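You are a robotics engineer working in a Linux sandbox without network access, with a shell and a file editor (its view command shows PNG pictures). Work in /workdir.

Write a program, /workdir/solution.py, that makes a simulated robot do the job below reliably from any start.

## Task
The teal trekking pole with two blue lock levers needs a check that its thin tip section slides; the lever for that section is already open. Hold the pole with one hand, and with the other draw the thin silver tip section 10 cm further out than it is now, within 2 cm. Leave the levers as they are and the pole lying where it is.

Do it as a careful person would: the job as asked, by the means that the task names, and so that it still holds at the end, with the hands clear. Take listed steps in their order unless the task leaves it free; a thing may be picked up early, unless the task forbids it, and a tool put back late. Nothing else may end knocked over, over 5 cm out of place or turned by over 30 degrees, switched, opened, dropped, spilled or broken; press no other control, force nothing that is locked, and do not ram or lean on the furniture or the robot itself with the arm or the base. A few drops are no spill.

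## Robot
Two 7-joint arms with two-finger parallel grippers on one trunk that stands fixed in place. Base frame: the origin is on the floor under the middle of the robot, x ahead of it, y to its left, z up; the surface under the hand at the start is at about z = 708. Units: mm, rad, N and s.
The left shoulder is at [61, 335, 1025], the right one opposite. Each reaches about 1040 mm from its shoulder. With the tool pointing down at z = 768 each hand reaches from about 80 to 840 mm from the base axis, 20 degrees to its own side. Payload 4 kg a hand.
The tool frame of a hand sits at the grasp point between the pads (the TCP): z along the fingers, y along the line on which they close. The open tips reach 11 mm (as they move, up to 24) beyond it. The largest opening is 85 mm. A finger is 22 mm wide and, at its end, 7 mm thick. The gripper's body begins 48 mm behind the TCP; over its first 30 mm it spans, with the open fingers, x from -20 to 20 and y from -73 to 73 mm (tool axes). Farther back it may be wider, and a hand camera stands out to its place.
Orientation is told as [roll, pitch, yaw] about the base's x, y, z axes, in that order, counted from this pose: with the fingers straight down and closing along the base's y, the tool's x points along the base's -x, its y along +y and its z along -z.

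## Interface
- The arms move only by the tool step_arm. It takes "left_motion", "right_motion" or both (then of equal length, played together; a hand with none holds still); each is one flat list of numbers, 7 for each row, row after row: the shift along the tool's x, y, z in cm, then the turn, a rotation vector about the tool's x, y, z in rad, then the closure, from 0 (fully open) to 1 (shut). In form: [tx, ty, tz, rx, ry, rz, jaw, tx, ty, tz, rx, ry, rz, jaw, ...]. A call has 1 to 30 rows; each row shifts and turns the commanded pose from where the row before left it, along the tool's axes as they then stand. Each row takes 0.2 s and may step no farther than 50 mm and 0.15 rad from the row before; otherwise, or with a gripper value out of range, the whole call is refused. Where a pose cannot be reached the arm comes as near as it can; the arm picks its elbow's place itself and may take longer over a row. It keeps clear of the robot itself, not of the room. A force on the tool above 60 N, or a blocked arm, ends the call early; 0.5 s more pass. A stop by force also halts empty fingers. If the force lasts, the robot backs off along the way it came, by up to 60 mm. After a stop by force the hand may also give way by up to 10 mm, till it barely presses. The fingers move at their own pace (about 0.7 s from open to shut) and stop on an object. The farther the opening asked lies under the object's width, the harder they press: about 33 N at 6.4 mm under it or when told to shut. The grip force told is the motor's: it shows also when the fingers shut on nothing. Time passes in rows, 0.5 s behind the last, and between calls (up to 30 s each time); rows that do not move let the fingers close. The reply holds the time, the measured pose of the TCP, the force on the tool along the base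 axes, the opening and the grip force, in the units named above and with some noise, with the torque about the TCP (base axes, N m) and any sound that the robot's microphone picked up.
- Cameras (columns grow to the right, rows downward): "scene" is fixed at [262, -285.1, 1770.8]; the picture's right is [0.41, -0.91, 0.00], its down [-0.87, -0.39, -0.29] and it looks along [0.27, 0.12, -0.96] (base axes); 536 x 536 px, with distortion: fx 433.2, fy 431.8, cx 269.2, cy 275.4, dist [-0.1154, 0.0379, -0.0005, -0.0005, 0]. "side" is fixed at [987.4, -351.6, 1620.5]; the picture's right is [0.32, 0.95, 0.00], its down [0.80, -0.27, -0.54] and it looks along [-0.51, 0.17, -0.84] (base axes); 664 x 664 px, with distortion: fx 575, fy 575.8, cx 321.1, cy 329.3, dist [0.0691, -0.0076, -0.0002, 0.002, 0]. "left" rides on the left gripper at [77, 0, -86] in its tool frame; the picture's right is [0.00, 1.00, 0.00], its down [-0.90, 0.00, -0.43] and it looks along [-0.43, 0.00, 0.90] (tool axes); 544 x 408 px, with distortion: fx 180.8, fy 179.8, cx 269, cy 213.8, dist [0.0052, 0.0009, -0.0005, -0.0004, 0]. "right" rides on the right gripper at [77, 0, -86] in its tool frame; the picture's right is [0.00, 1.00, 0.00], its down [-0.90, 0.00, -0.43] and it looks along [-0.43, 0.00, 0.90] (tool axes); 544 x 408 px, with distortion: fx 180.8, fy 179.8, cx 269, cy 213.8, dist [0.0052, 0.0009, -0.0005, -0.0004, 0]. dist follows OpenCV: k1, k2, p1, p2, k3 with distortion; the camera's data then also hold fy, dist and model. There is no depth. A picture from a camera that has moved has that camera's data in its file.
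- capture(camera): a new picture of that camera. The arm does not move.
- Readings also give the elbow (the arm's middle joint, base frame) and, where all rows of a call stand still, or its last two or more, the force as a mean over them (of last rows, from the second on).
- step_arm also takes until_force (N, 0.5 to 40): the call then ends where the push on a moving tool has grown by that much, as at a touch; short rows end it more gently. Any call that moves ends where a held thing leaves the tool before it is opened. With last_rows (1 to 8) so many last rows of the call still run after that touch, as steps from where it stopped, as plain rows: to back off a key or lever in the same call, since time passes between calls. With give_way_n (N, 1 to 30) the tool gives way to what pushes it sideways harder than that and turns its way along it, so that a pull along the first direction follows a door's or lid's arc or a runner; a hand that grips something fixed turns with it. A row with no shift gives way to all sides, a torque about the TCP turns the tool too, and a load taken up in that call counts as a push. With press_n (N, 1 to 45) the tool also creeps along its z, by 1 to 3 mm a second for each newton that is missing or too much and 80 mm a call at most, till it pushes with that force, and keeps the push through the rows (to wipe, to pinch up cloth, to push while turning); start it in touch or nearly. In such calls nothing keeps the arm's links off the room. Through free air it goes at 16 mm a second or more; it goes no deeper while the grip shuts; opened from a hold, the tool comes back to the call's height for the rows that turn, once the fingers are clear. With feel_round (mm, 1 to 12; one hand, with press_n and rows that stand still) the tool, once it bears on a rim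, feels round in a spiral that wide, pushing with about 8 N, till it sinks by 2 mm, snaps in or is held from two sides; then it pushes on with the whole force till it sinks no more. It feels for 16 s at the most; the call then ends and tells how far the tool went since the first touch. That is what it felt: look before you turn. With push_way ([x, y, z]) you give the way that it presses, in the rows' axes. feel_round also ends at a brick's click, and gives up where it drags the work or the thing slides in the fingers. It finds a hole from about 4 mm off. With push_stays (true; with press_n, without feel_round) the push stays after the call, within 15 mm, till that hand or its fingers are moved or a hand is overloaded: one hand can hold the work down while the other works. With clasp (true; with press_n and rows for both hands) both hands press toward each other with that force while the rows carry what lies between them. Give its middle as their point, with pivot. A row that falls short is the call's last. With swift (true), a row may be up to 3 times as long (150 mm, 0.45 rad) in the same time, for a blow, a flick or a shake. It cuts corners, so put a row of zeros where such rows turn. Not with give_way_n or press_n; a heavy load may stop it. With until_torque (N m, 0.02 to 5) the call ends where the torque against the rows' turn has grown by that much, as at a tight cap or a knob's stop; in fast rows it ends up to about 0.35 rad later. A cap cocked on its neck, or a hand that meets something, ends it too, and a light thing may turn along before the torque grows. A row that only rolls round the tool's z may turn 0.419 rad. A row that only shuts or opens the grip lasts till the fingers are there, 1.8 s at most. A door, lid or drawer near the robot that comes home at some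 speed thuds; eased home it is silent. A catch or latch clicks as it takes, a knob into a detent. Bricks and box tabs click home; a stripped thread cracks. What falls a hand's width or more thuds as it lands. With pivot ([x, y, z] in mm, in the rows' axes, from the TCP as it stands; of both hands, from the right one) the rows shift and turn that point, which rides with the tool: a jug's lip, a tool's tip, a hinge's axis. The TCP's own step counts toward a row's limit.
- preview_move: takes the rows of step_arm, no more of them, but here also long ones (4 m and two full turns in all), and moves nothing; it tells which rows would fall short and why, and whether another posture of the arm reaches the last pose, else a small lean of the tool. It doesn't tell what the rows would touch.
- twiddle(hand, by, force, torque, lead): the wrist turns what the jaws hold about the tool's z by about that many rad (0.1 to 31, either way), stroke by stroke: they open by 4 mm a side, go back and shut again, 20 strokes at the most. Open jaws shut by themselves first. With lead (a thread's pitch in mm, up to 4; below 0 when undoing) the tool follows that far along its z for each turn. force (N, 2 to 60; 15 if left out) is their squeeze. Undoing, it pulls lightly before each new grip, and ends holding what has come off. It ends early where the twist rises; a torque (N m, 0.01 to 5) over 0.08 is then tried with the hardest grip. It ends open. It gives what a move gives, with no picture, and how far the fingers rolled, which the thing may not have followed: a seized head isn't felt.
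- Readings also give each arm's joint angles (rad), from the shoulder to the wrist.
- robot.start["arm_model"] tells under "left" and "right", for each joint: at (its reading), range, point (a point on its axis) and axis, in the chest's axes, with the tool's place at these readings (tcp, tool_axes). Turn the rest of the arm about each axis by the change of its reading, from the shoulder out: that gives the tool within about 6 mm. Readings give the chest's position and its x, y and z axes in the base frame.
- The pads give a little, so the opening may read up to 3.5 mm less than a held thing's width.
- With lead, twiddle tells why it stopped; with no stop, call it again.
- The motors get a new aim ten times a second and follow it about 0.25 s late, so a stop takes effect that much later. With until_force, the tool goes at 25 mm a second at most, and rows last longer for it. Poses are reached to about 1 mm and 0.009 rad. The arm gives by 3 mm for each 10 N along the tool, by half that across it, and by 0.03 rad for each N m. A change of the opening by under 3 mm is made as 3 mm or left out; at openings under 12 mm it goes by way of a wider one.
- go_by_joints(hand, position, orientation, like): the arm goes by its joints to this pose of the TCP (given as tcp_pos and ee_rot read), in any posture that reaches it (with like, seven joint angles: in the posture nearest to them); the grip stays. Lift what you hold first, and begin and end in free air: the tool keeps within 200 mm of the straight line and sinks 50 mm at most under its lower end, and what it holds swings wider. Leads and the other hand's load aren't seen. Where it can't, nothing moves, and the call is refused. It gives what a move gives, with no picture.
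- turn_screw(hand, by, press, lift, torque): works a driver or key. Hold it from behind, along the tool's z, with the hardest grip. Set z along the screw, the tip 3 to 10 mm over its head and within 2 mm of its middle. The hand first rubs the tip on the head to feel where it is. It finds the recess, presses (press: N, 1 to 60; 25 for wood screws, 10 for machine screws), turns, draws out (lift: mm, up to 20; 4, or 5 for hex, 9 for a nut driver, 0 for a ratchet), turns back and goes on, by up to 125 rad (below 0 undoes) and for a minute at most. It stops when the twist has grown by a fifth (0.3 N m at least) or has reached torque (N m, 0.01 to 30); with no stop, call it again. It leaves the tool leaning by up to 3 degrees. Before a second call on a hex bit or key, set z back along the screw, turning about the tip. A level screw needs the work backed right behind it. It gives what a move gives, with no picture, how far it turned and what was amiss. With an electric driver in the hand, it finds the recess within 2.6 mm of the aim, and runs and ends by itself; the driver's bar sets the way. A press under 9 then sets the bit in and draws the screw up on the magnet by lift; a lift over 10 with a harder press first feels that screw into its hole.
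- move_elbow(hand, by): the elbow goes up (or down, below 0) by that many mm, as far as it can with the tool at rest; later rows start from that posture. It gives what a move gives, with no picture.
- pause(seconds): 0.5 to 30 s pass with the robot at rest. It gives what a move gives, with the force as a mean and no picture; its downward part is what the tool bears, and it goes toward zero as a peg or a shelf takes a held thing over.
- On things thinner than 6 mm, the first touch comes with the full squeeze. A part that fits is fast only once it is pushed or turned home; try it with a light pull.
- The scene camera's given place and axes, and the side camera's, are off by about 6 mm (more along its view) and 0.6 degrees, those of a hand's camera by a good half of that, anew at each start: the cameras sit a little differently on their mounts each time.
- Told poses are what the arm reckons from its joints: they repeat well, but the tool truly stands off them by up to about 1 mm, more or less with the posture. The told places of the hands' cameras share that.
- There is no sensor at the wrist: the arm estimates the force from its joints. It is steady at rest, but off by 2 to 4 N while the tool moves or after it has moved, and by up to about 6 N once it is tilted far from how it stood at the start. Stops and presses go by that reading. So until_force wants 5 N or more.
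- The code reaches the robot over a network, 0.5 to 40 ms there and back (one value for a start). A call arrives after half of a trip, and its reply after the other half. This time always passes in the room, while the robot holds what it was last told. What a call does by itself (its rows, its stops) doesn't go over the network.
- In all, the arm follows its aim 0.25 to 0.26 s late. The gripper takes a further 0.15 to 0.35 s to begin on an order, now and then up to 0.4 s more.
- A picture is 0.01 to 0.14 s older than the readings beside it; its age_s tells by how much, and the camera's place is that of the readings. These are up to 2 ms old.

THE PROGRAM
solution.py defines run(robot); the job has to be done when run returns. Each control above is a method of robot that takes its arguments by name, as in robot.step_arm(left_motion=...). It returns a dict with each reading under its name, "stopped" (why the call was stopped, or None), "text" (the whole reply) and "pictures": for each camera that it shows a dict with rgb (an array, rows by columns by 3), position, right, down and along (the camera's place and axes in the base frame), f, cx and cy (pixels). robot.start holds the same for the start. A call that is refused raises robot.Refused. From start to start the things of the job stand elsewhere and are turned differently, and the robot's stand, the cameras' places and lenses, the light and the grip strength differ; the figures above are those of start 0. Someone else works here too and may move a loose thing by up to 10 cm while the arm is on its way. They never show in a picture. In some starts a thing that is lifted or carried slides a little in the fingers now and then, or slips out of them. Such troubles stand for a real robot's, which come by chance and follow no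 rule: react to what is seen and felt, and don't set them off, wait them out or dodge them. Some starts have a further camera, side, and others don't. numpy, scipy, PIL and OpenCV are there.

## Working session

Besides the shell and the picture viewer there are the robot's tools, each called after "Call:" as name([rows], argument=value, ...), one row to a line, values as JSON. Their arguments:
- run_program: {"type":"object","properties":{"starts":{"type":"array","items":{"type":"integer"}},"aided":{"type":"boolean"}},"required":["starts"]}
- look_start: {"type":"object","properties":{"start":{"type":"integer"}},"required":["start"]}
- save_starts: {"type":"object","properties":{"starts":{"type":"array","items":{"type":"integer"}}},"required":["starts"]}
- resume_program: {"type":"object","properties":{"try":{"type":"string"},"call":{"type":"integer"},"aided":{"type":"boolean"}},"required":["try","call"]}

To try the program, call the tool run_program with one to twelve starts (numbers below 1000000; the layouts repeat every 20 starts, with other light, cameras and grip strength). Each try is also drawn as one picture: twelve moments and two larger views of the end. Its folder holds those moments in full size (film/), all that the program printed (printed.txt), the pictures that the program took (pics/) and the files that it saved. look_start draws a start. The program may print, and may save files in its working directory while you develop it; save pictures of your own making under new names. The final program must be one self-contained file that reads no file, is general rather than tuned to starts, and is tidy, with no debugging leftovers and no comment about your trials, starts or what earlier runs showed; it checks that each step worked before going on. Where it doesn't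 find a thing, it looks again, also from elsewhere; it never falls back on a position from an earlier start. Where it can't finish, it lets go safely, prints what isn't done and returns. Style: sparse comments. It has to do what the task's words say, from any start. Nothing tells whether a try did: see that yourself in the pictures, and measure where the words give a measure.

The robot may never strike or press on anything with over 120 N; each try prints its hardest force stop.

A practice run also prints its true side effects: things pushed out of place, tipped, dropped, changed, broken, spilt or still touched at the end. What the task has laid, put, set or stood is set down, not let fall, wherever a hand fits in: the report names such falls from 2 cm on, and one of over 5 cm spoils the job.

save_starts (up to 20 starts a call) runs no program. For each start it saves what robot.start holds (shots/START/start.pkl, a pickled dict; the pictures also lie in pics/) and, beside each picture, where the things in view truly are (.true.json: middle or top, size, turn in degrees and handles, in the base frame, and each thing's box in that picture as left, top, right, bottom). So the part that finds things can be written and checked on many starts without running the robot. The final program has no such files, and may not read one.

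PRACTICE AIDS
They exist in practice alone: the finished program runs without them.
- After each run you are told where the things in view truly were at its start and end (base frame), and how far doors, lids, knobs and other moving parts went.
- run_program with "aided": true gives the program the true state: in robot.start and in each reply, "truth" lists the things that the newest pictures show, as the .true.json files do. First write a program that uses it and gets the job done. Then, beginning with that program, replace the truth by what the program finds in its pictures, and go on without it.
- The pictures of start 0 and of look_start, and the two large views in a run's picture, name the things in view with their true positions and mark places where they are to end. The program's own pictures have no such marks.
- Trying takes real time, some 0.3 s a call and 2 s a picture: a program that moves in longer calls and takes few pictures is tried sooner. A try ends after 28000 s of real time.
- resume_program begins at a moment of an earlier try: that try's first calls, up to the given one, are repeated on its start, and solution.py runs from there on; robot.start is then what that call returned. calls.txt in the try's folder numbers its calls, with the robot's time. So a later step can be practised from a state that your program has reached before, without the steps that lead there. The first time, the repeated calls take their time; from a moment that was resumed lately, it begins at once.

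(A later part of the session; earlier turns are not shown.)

View /workdir/dev/m_scene.png

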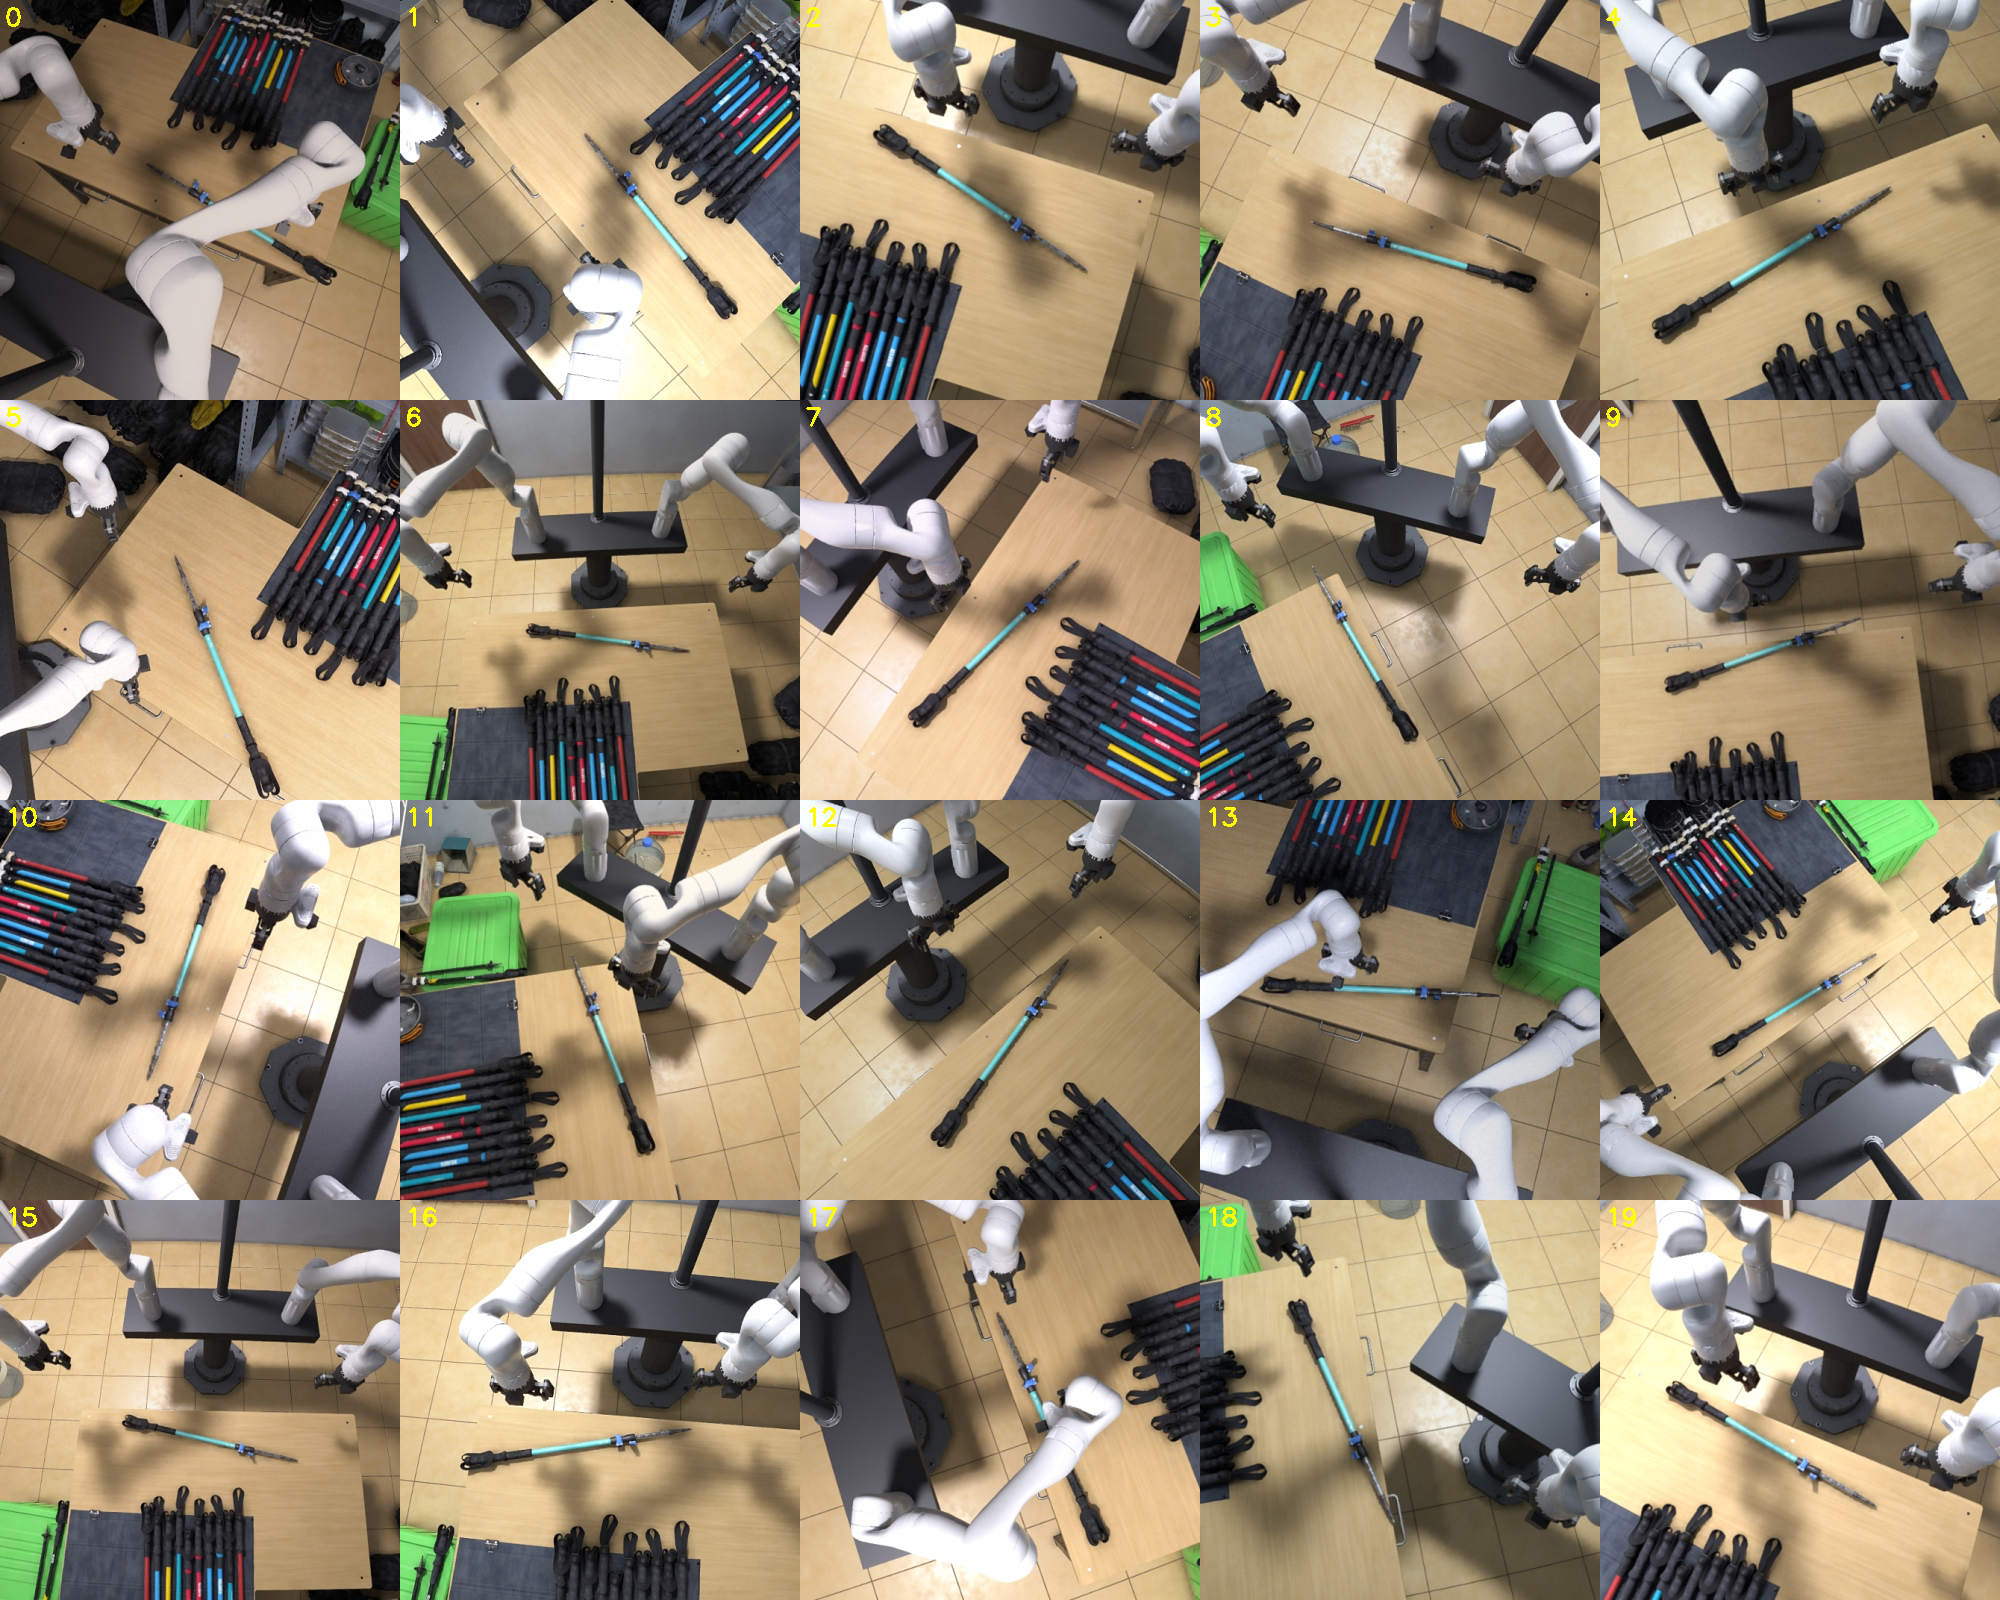

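View /workdir/dev/m_right.png

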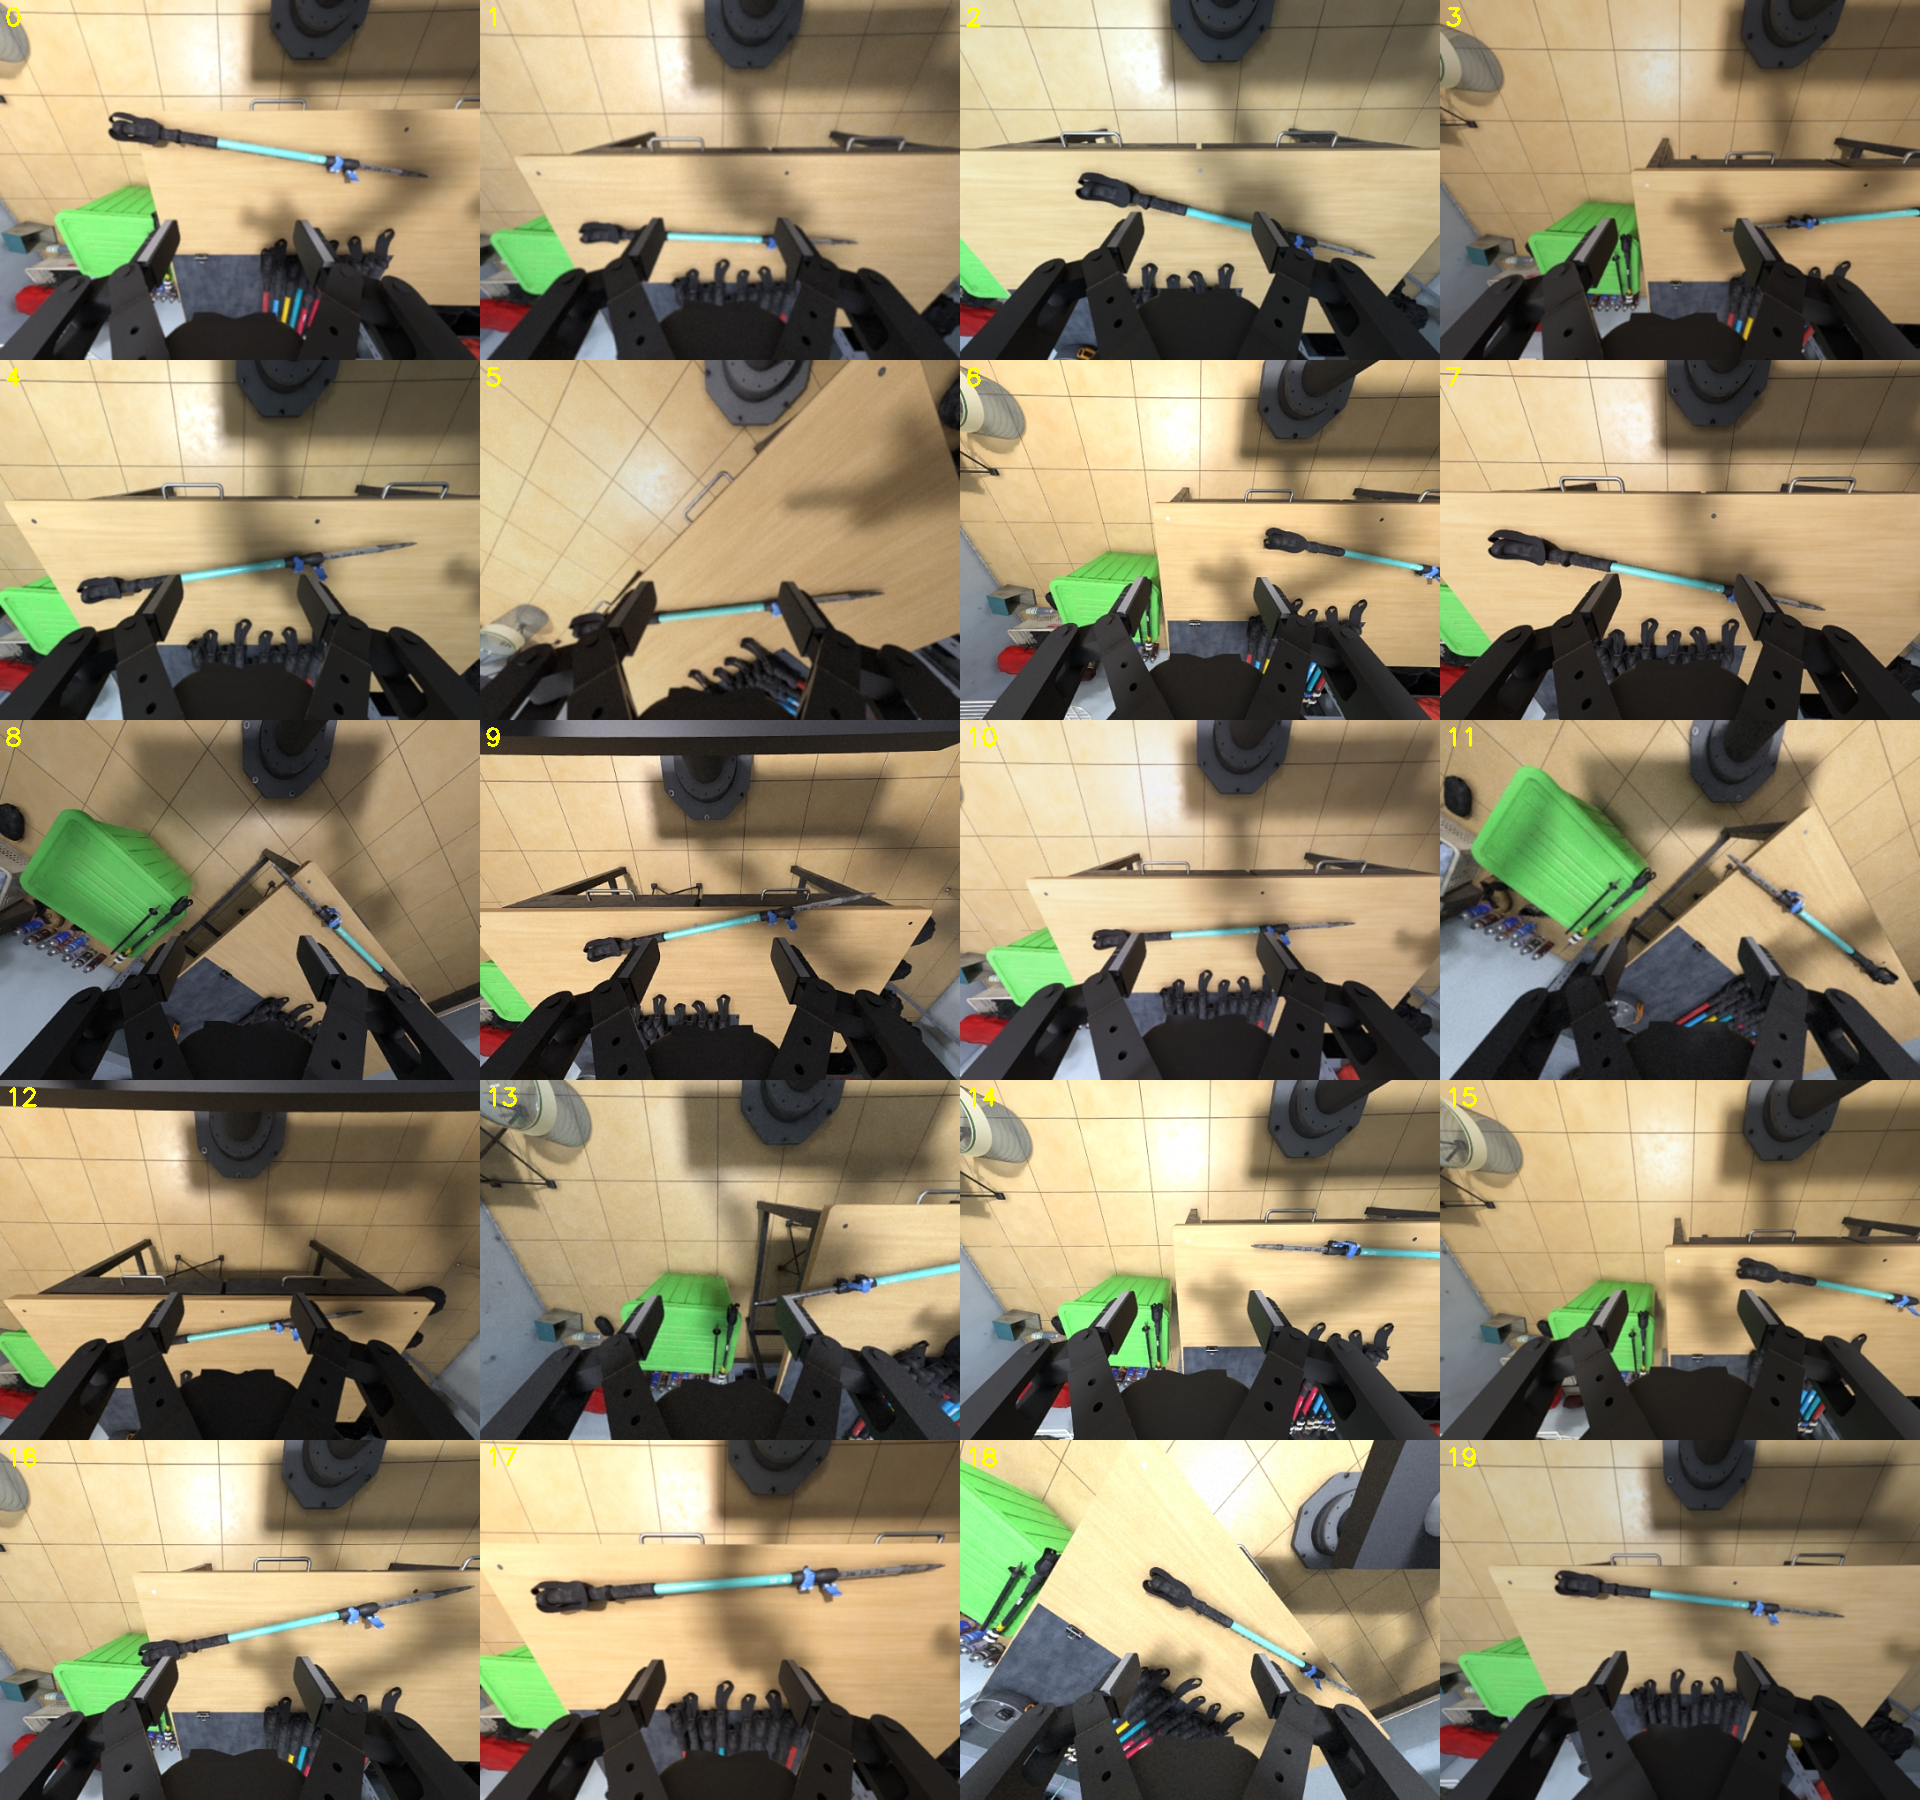

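View /workdir/dev/m_side.png

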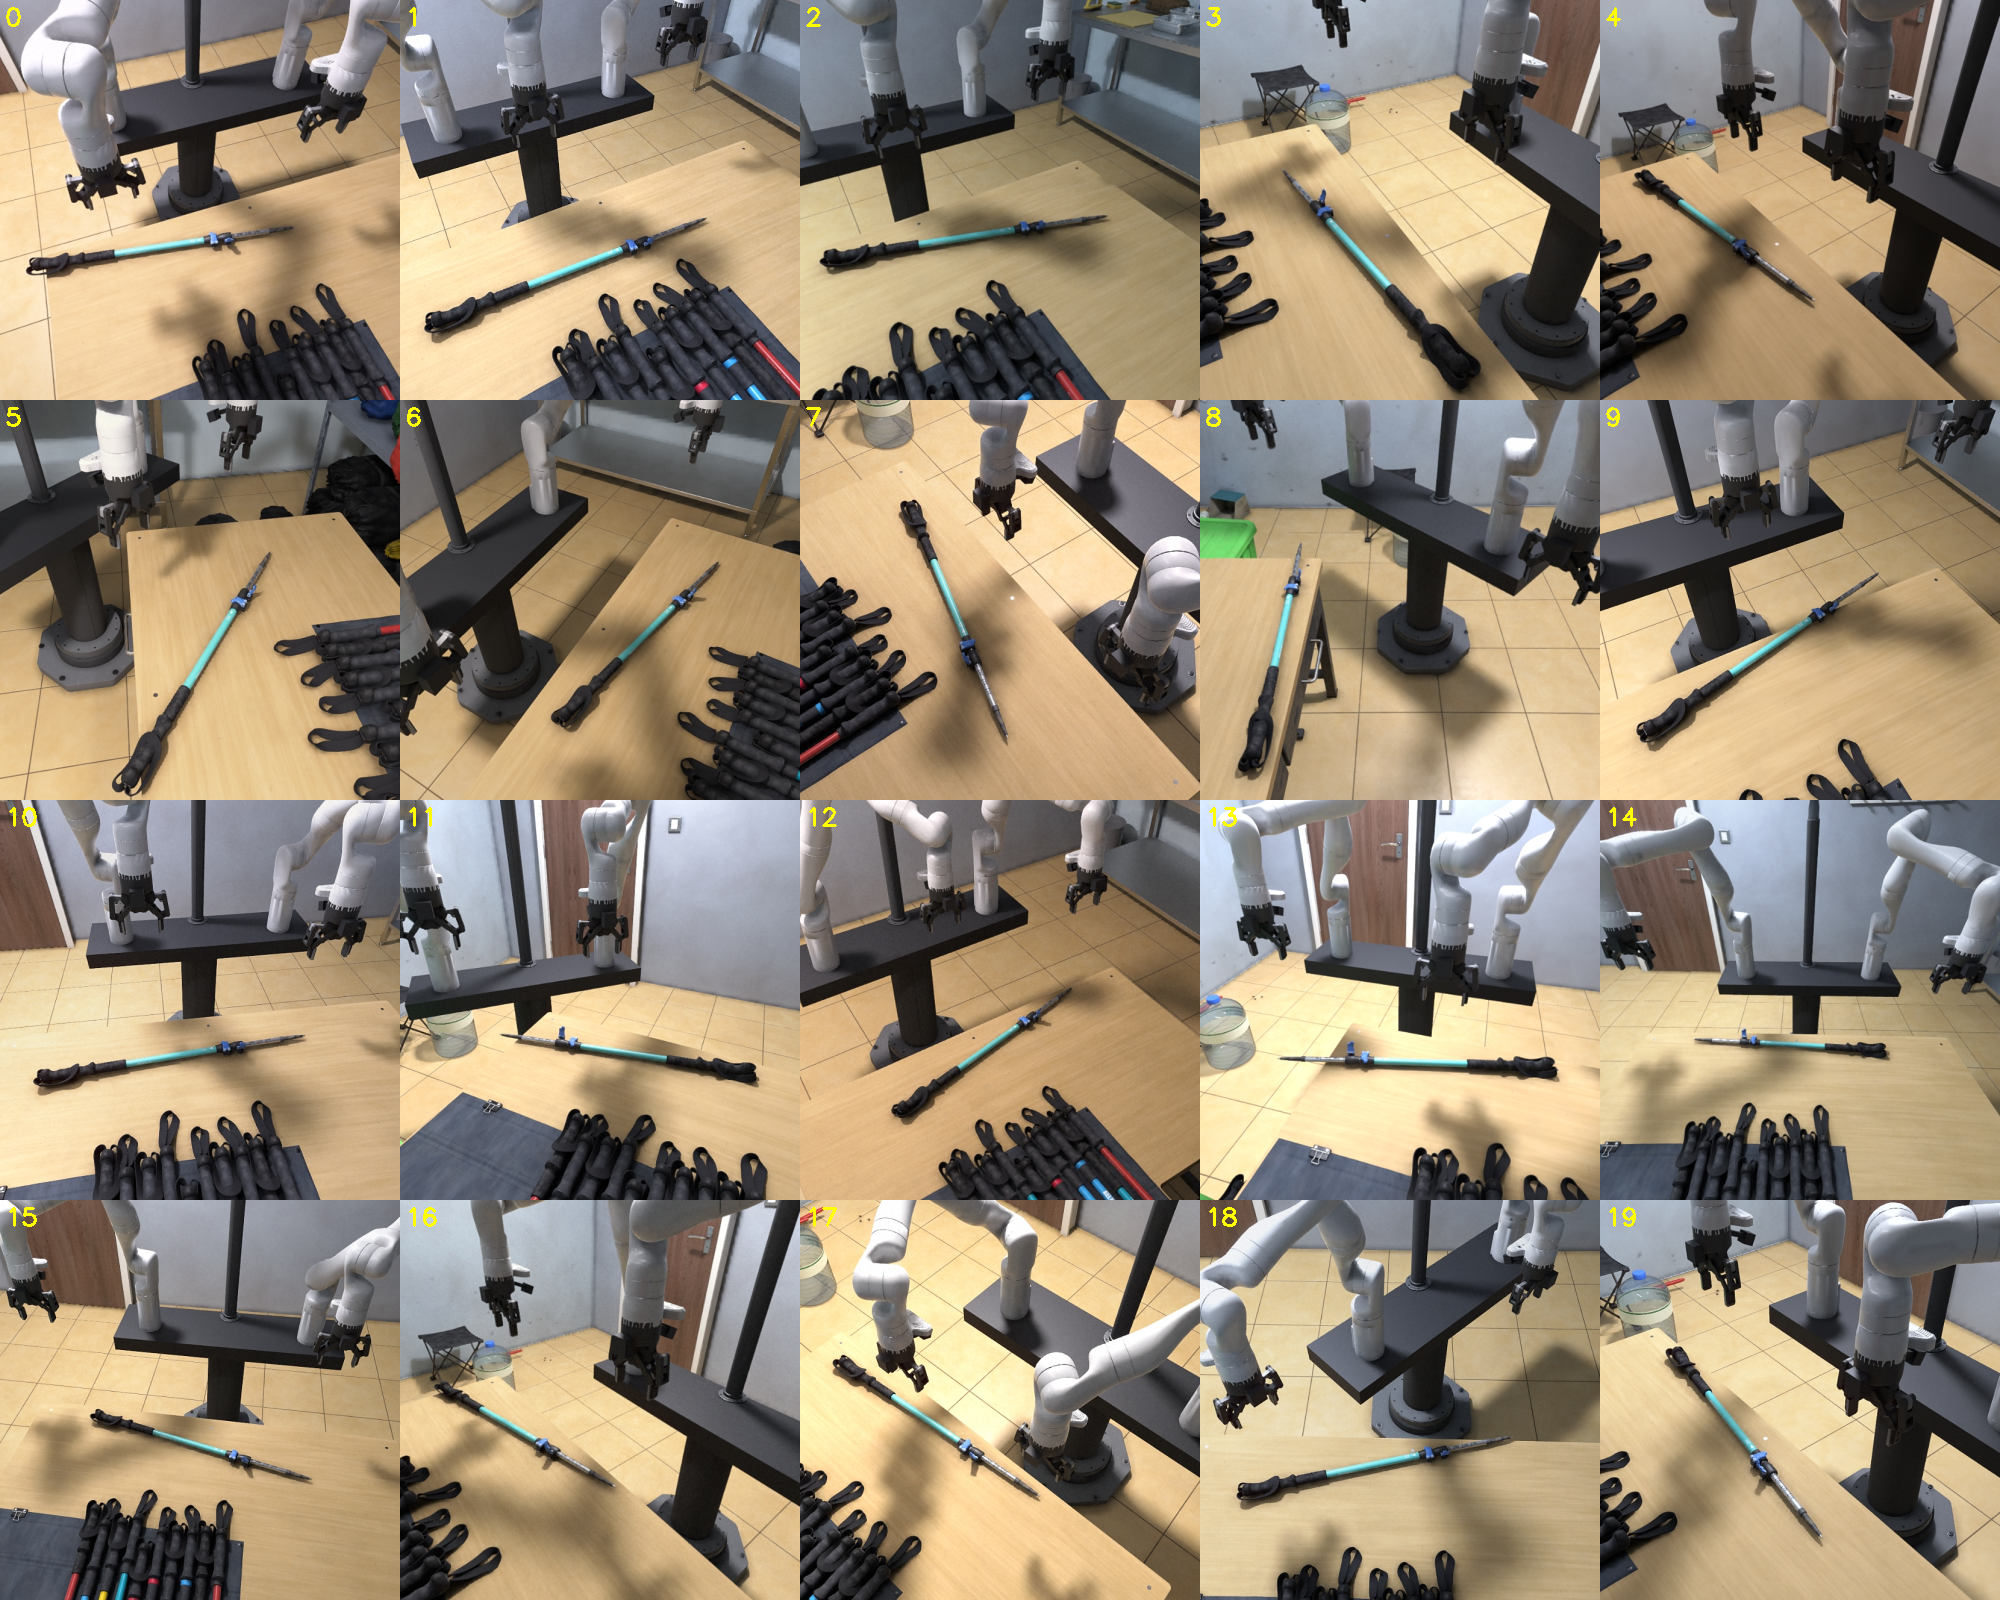

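```bash
cd /workdir; cat > dev/crop.py <<'E'
import pickle, json, numpy as np, cv2
ims=[]
for i,cam in [(17,'right'),(17,'left'),(7,'side'),(13,'side'),(4,'side'),(19,'side'),(9,'left'),(13,'left')]:
    s=pickle.load(open(f'shots/{i}/start.pkl','rb'))
    th={t['name']:t for t in json.load(open(f'shots/{i}/pics/000_{cam}.true.json'))['things']}
    if 'pole twelve lower section' not in th: 
        ims.append(np.zeros((500,700,3),np.uint8)); continue
    b=th['pole twelve lower section']['box']
    cx,cy=(b[0]+b[2])//2,(b[1]+b[3])//2
    im=cv2.copyMakeBorder(s['pictures'][cam]['rgb'][:,:,::-1],200,200,200,200,0)
    c=im[cy+200-75:cy+200+75,cx+200-105:cx+200+105]
    ims.append(cv2.resize(c,(700,500),interpolation=cv2.INTER_CUBIC))
cv2.imwrite('dev/c.png',np.vstack([np.hstack(ims[r*2:r*2+2]) for r in range(4)]))
E
python3 dev/crop.py
```

```text
(no output)
```

View /workdir/dev/c.png

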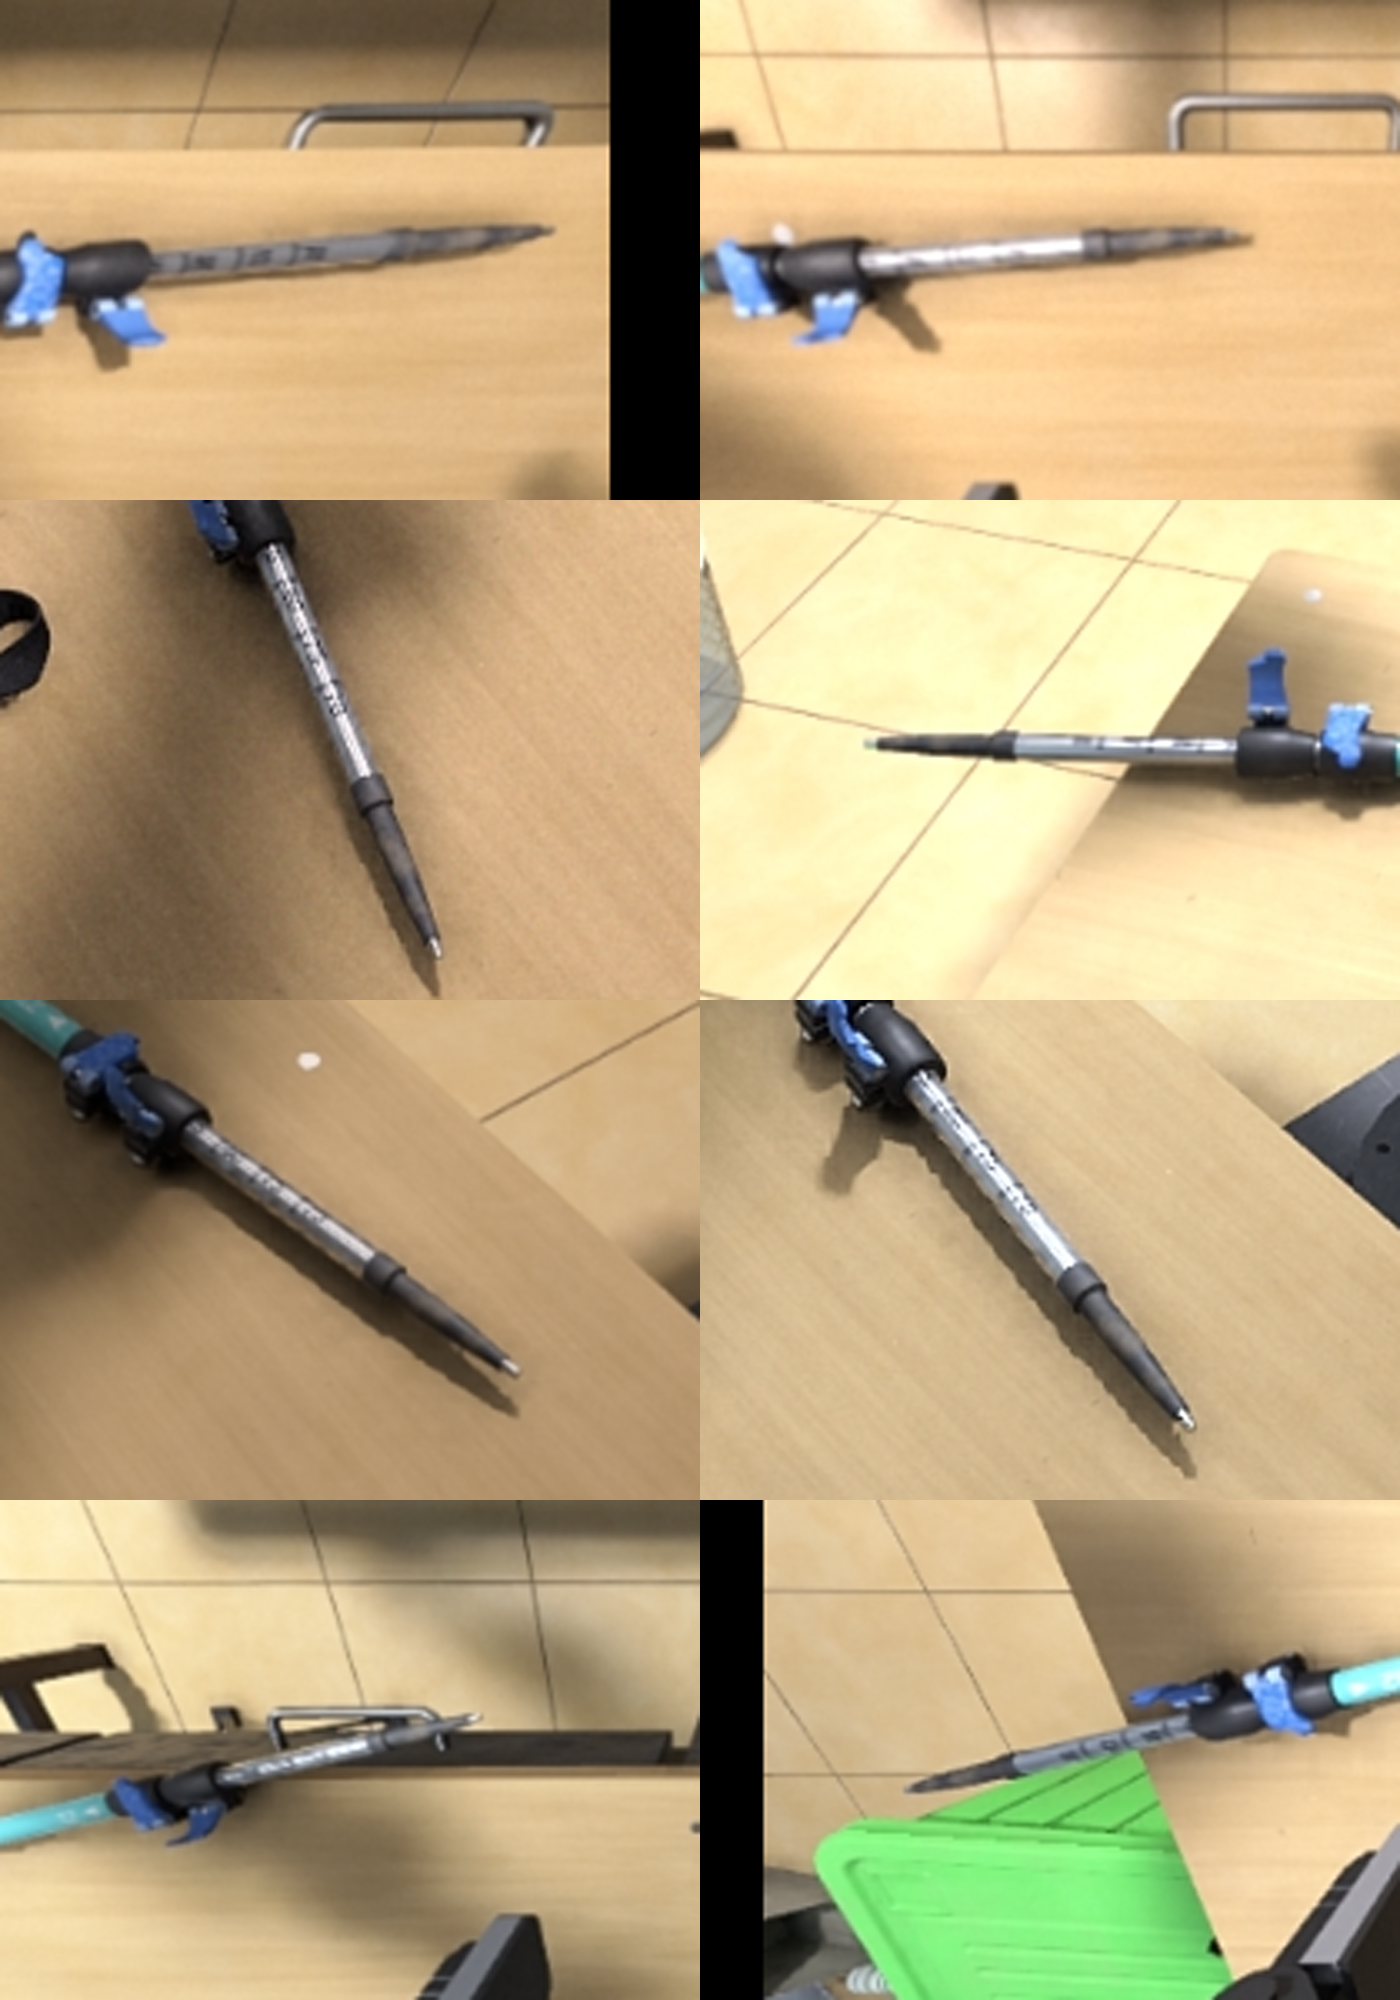

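```bash
cd /workdir; cat > dev/truth.py <<'E'
import pickle, json, glob, numpy as np
def things(i):
    th={}
    for f in glob.glob(f'/workdir/shots/{i}/pics/*.true.json'):
        for t in json.load(open(f))['things']: th[t['name']]=t
    return th
def pose(th):
    """origin: point of the axis at the lower lever; u toward tip"""
    l=th['pole twelve lower section']; c=np.array(l['centre']); h=np.array(l['handles'][0])
    u=h-c; u[2]=0; u/=np.linalg.norm(u)
    return h-u*(156.5+l['now']-100),u
def start(i): return pickle.load(open(f'/workdir/shots/{i}/start.pkl','rb'))
E
cat > dev/geo.py <<'E'
import sys; sys.path.insert(0,'dev')
from truth import *
np.set_printoptions(precision=2,suppress=True,linewidth=200)
for i in range(20):
    s=start(i); th=things(i); o,u=pose(th); v=np.cross([0,0,1],u)
    pull='left' if u[1]>0 else 'right'; hold='right' if u[1]>0 else 'left'
    sh={h:np.array(s['arm_model'][h]['point'][1])+s['chest position'] for h in('left','right')}
    d=lambda h,p:np.linalg.norm(p+[0,0,13+309.5]-sh[h])
    rel={n[12:24]:np.round([(np.array(t.get('pivot',t['centre']))-o)@u,(np.array(t.get('pivot',t['centre']))-o)@v]) for n,t in th.items() if 'lever' in n or 'trekking' in n}
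    print(i,o.round(),u[:2],'hold %.0f %.0f pull %.0f %.0f'%(d(hold,o-170*u),d(hold,o-260*u),d(pull,o+75*u),d(pull,o+175*u)),np.array(s['left_joint angles']),np.array(s['right_joint angles']))
    if i<3: print(rel)
m=s['arm_model']['left']; p=np.array(m['point'])
print(np.linalg.norm(p[3]-p[1]),np.linalg.norm(p[5]-p[3]),np.linalg.norm(np.array(m['tcp'])-p[5]))
for i in range(20):
    s=start(i); print(i,[(c,p['rgb'].shape[:2],p['f'],p['model']) for c,p in s['pictures'].items()][::3], s['pictures']['left']['f'],s['pictures']['left']['cx'])
E
python3 dev/geo.py
```

```text
0 [ 591. -113.  721.] [0.16 0.99] hold 506 490 pull 659 623 [ 0.1   0.56 -0.51  1.32  0.27  1.33  2.53] [ 0.41  0.58  0.89  1.37 -0.45  1.4  -2.66]
{'e trekking p': array([-281.,   -3.]), 'worn upper l': array([-41., -16.]), 'worn lower l': array([ -1., -17.])}
1 [756.  21. 720.] [0.06 1.  ] hold 712 689 pull 743 723 [-0.73  0.53 -1.3   1.59  0.51  1.42  2.53] [-0.09  0.6  -0.74  1.45  0.41  1.25  2.45]
{'e trekking p': array([-281.,   -5.]), 'worn upper l': array([-41., -17.]), 'worn lower l': array([  0., -17.])}
2 [750. 169. 720.] [0.29 0.96] hold 725 665 pull 720 743 [-0.54  0.59 -0.88  1.5   0.46  1.27  2.76] [ 0.1   0.67 -0.58  1.39  0.37  1.2   2.42]
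{'e trekking p': array([-282.,   -2.]), 'worn upper l': array([-41., -16.]), 'worn lower l': array([ -1., -16.])}
3 [ 731. -220.  720.] [ 0.13 -0.99] hold 754 702 pull 682 696 [ 0.38  0.53 -0.37  1.49  0.2   1.17  2.36] [ 0.01  0.57  0.79  1.34 -0.4   1.4  -2.37]
4 [643. -48. 720.] [-0.17  0.99] hold 625 630 pull 649 592 [ 0.04  0.56 -0.56  1.4   0.3   1.27  2.52] [-0.24  0.7  -0.84  1.45  0.54  1.24  2.48]
5 [719.  10. 721.] [-0.15  0.99] hold 708 705 pull 696 652 [-0.35  0.68 -0.91  1.52  0.56  1.22  2.49] [-0.09  0.64 -0.71  1.53  0.44  1.14  2.43]
6 [669. 175. 720.] [0.2  0.98] hold 672 615 pull 631 644 [-0.01  0.59  0.7   1.39 -0.38  1.29 -2.41] [-0.16  0.42  0.48  1.38 -0.19  1.38 -2.51]
7 [698.  -6. 720.] [0.24 0.97] hold 620 581 pull 711 704 [-0.54  0.84 -1.24  1.43  0.8   1.42  2.43] [-0.13  0.64 -0.76  1.55  0.47  1.15  2.42]
8 [608. -16. 720.] [-0.67 -0.75] hold 701 741 pull 566 474 [-0.56  0.45  0.21  1.52 -0.1   1.19 -2.36] [-0.57  0.64 -1.34  1.5   0.63  1.49  2.37]
9 [471. 224. 720.] [-0.22  0.97] hold 593 556 pull 399 380 [-0.62  0.32  0.11  1.55 -0.04  1.28 -2.41] [ 0.87  0.48 -0.01  1.41  0.01  1.25  2.25]
10 [668.  15. 720.] [-0.07  1.  ] hold 648 635 pull 653 615 [-0.3   0.69 -0.77  1.4   0.49  1.25  2.63] [-0.33  0.49 -0.89  1.49  0.39  1.34  2.56]
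11 [543.  -8. 720.] [-0.57 -0.82] hold 614 643 pull 517 428 [ 0.04  0.58 -0.61  1.33  0.33  1.32  2.48] [-0.74  0.65 -1.48  1.58  0.65  1.51  2.38]
12 [643. 149. 720.] [-0.21  0.98] hold 692 674 pull 577 545 [ 0.31  0.53  0.8   1.48 -0.38  1.3  -2.62] [ 0.75  0.39 -0.05  1.58  0.02  1.17  2.34]
13 [654. -45. 720.] [ 0.24 -0.97] hold 594 548 pull 646 644 [-0.11  0.79 -0.75  1.24  0.53  1.31  2.52] [ 0.68  0.7   1.2   1.59 -0.67  1.32 -2.54]
14 [ 537. -265.  720.] [-0.06 -1.  ] hold 649 598 pull 474 479 [ 0.26  0.54  0.81  1.54 -0.41  1.24 -2.52] [-0.27  0.5   0.53  1.33 -0.25  1.37 -2.36]
15 [691. 121. 720.] [0.21 0.98] hold 664 612 pull 656 665 [ 2.28 -0.77  1.69  1.6   0.77  1.47  2.49] [-0.21  0.43  0.52  1.4  -0.22  1.36 -2.41]
16 [ 550. -153.  720.] [-0.23  0.97] hold 528 553 pull 628 549 [ 0.42  0.52 -0.35  1.4   0.18  1.26  2.36] [ 0.31  0.53  0.87  1.55 -0.41  1.26 -2.51]
17 [527. -69. 720.] [-0.08  1.  ] hold 492 490 pull 566 508 [ 0.08  0.63 -0.55  1.43  0.34  1.17  2.46] [-0.39  0.77 -0.99  1.4   0.64  1.31  2.52]
18 [ 458. -421.  720.] [0.51 0.86] hold 395 414 pull 814 773 [ 0.89  0.47  0.07  1.54 -0.04  1.13  2.33] [-1.05  0.43  0.31  1.45 -0.13  1.28 -1.76]
19 [578.  98. 720.] [0.12 0.99] hold 563 516 pull 555 546 [-0.67  0.82 -1.37  1.44  0.8   1.51  2.48] [-0.01  0.55 -0.68  1.28  0.34  1.43  2.5 ]
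420.8421081593429 314.42948335040086 309.5004038769578
0 [('scene', (536, 536), 433.2, 'radial'), ('side', (664, 664), 575.0, 'radial')] 180.8 269.0
1 [('scene', (536, 536), 450.5, 'radial'), ('side', (664, 664), 601.9, 'radial')] 180.8 269.0
2 [('scene', (536, 536), 480.0, 'radial'), ('side', (664, 664), 577.9, 'radial')] 180.8 269.0
3 [('scene', (536, 536), 438.8, 'radial'), ('side', (664, 664), 673.7, 'radial')] 180.8 269.0
4 [('scene', (536, 536), 510.1, 'radial'), ('side', (664, 664), 591.8, 'radial')] 180.8 269.0
5 [('scene', (536, 536), 648.1, 'radial'), ('side', (664, 664), 667.7, 'radial')] 180.8 269.0
6 [('scene', (536, 536), 333.0, 'radial'), ('side', (664, 664), 650.4, 'radial')] 180.8 269.0
7 [('scene', (536, 536), 440.0, 'radial'), ('side', (664, 664), 905.1, 'radial')] 180.8 269.0
8 [('scene', (536, 536), 398.1, 'radial'), ('side', (664, 664), 626.2, 'radial')] 180.8 269.0
9 [('scene', (536, 536), 415.9, 'radial'), ('side', (664, 664), 647.0, 'radial')] 180.8 269.0
10 [('scene', (536, 536), 449.5, 'radial'), ('side', (664, 664), 542.6, 'radial')] 180.8 269.0
11 [('scene', (536, 536), 413.4, 'radial'), ('side', (664, 664), 550.7, 'radial')] 180.8 269.0
12 [('scene', (536, 536), 436.3, 'radial'), ('side', (664, 664), 905.1, 'radial')] 180.8 269.0
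13 [('scene', (536, 536), 609.6, 'radial'), ('side', (664, 664), 533.8, 'radial')] 180.8 269.0
14 [('scene', (536, 536), 407.1, 'radial'), ('side', (664, 664), 423.0, 'radial')] 180.8 269.0
15 [('scene', (536, 536), 350.4, 'radial'), ('side', (664, 664), 696.6, 'radial')] 180.8 269.0
16 [('scene', (536, 536), 455.0, 'radial'), ('side', (664, 664), 560.6, 'radial')] 180.8 269.0
17 [('scene', (536, 536), 648.1, 'radial'), ('side', (664, 664), 791.9, 'radial')] 180.8 269.0
18 [('scene', (536, 536), 504.4, 'radial'), ('side', (664, 664), 819.4, 'radial')] 180.8 269.0
19 [('scene', (536, 536), 448.9, 'radial'), ('side', (664, 664), 905.1, 'radial')] 180.8 269.0
```

```bash
cd /workdir; cat > solution.py <<'E'
import pickle
import numpy as np
from scipy.spatial.transform import Rotation

UP = np.array([0.0, 0.0, 1.0])
DOWN = np.diag([-1.0, 1.0, -1.0])
HANDS = ("left", "right")


def unit(a):
    return a / np.linalg.norm(a)


def turn(v):
    return Rotation.from_rotvec(v).as_matrix()


def wrap(a):
    return (a + np.pi) % (2 * np.pi) - np.pi


def heading(v):
    return np.arctan2(v[1], v[0])


class Rig:
    def __init__(self, robot):
        self.robot = robot
        self.now = robot.start
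        self.jaw = {h: 0.0 for h in HANDS}
        m = robot.start["arm_model"]
        self.shoulder = {h: np.array(m[h]["point"][1]) + robot.start["chest position"] for h in HANDS}
        self.log = []

    def pose(self, h):
        return np.array(self.now[h + "_tcp_pos"]), Rotation.from_euler("xyz", self.now[h + "_ee_rot"]).as_matrix() @ DOWN

    def spin(self, h, p, R):
        p0, R0 = self.pose(h)
        sign = np.sign(self.robot.start["arm_model"][h]["axis"][6][2])
        d = wrap(heading(R[:, 1]) - heading(R0[:, 1]))
        swing = wrap(heading(p - 309.5 * R[:, 2] - self.shoulder[h]) - heading(p0 - 309.5 * R0[:, 2] - self.shoulder[h]))
        q = self.now[h + "_joint angles"][6]
        return min(((abs(q + sign * (d + k - swing)), d + k) for k in (-2 * np.pi, 0, 2 * np.pi)))

    def move(self, goals, step=40.0, jaws=None, **opt):
        self.jaw.update(jaws or {})
        legs = {}
        n = 1
        for h, (p, R) in goals.items():
            p0, R0 = self.pose(h)
            d = wrap(heading(R[:, 1]) - heading(R0[:, 1]))
            if abs(d) > 0.5:
                d = self.spin(h, p, R)[1]
            rest = Rotation.from_matrix((turn(UP * d) @ R0).T @ R).as_rotvec()
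            legs[h] = p0, R0, p, d, rest
            n = max(n, np.linalg.norm(p - p0) / step, (abs(d) + np.linalg.norm(rest)) / 0.14)
        n = int(np.ceil(n))
        rows = {}
        for h, (p0, R0, p, d, rest) in legs.items():
            Rs = [turn(UP * d * k / n) @ R0 @ turn(rest * k / n) for k in range(n + 1)]
            rows[h] = [[*(a.T @ (p - p0) / n / 10), *Rotation.from_matrix(a.T @ b).as_rotvec(), self.jaw[h]] for a, b in zip(Rs, Rs[1:])]
        for k in range(0, n, 30):
            self.now = self.robot.step_arm(**{h + "_motion": [float(x) for r in rows[h][k:k + 30] for x in r] for h in rows}, **opt)
            if self.now["stopped"]:
                break
        self.show(goals)

    def show(self, goals={}):
        r = self.now
        print("t", r["time_s"], "stopped", r["stopped"], "pics", list(r.get("pictures", {})))
        for h in HANDS:
            e = np.round(self.pose(h)[0] - goals[h][0], 1) if h in goals else ""
            print("  ", h, r[h + "_tcp_pos"], e, r[h + "_ee_rot"], "F", r[h + "_wrist_force"], "w", r[h + "_width"], r[h + "_finger_force"], np.round(r[h + "_joint angles"], 2), r[h + "_elbow"])

    def grip(self, h, jaw):
        self.jaw[h] = jaw
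        self.now = self.robot.step_arm(**{h + "_motion": [0, 0, 0, 0, 0, 0, jaw]})
        self.show()

    def snap(self, tag, cams=HANDS):
        for c in cams:
            r = self.robot.capture(camera=c)
            self.log.append((tag, c, r["pictures"][c], r.get("truth"), {k: v for k, v in r.items() if k not in ("pictures", "truth", "text")}))


def frame(u, flip, pitch, roll):
    v = np.cross(UP, u)
    R = np.column_stack([flip * u, -flip * v, -UP])
    return turn(u * roll) @ turn(v * pitch) @ R


def plan(rig, h, o, u, spots, best_spot, travel, flips=(1, -1)):
    best = None
    for s in spots:
        for pitch in np.radians(np.arange(-30, 31, 3)):
            for roll in np.radians(np.arange(-24, 25, 3)):
                z = frame(u, 1, pitch, roll)[:, 2]
                w = o + s * u - 322 * z - rig.shoulder[h]
                far = max(np.linalg.norm(w + t * u + lift * UP) for t in (0, travel) for lift in (0, 110))
                cost = max(0, far - 705) * 0.1 + (pitch / 0.3) ** 2 + (roll / 0.15) ** 2 + ((s - best_spot) / 80) ** 2
                if best is None or cost < best[0]:
                    best = cost, s, pitch, roll, far
    _, s, pitch, roll, far = best
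    flip = min(flips, key=lambda f: rig.spin(h, o + s * u, frame(u, f, pitch, roll))[0])
    R = frame(u, flip, pitch, roll)
    print("plan", h, np.round(best, 2), flip)
    reach = (11 - 11 * abs(R[2, 0]) - 18 * abs(R[2, 1])) / -R[2, 2]
    return o + s * u - (24 - reach) * R[:, 2], R


def run(robot):
    rig = Rig(robot)
    th = {t["name"]: t for t in robot.start["truth"]} if isinstance(robot.start["truth"], list) else {t["name"]: t for t in robot.start["truth"]["things"]}
    l = th["pole twelve lower section"]
    u = np.array(l["handles"][0]) - l["centre"]
    u[2] = 0
    u = unit(u)
    o = np.array(l["handles"][0]) - 156.5 * u
    o[2] = 721
    pull, hold = HANDS if u[1] > 0 else HANDS[::-1]
    G = {hold: plan(rig, hold, o, u, range(-260, -160, 20), -190, 0), pull: plan(rig, pull, o, u, (60, 70, 80), 70, 100)}
    up = lambda h, d: (G[h][0] + d * UP, G[h][1])
    rig.move({h: up(h, 110) for h in HANDS})
    rig.snap("hover", HANDS + ("scene",))
    rig.move({h: up(h, 40) for h in HANDS}, jaws={hold: 0.45, pull: 0.5})
    rig.snap("low")
    rig.move({hold: up(hold, 5)}, step=8, until_force=8)
    rig.move({hold: up(hold, -12)}, step=1.5, until_force=7)
    print(rig.now["text"])
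    rig.now = robot.pause(seconds=0.5)
    rig.show()
    rig.move({hold: up(hold, 0)}, step=8)
    rig.grip(hold, 1.0)
    rig.move({pull: up(pull, 0)}, step=8, until_force=8)
    rig.snap("straddle")
    rig.grip(pull, 1.0)
    rig.snap("gripped")
    for k in (10, 30, 60, 100):
        rig.move({pull: (G[pull][0] + k * u, G[pull][1])}, step=6)
    print(rig.now["text"])
    rig.snap("pulled")
    rig.grip(pull, 0.5)
    rig.move({pull: (G[pull][0] + 100 * u + 110 * UP, G[pull][1])})
    rig.grip(pull, 0.0)
    rig.snap("after")
    rig.grip(hold, 0.45)
    rig.move({hold: up(hold, 110)})
    rig.snap("end", HANDS + ("scene",))
    pickle.dump(rig.log, open("log.pkl", "wb"))
E
```

```text
(no output)
```

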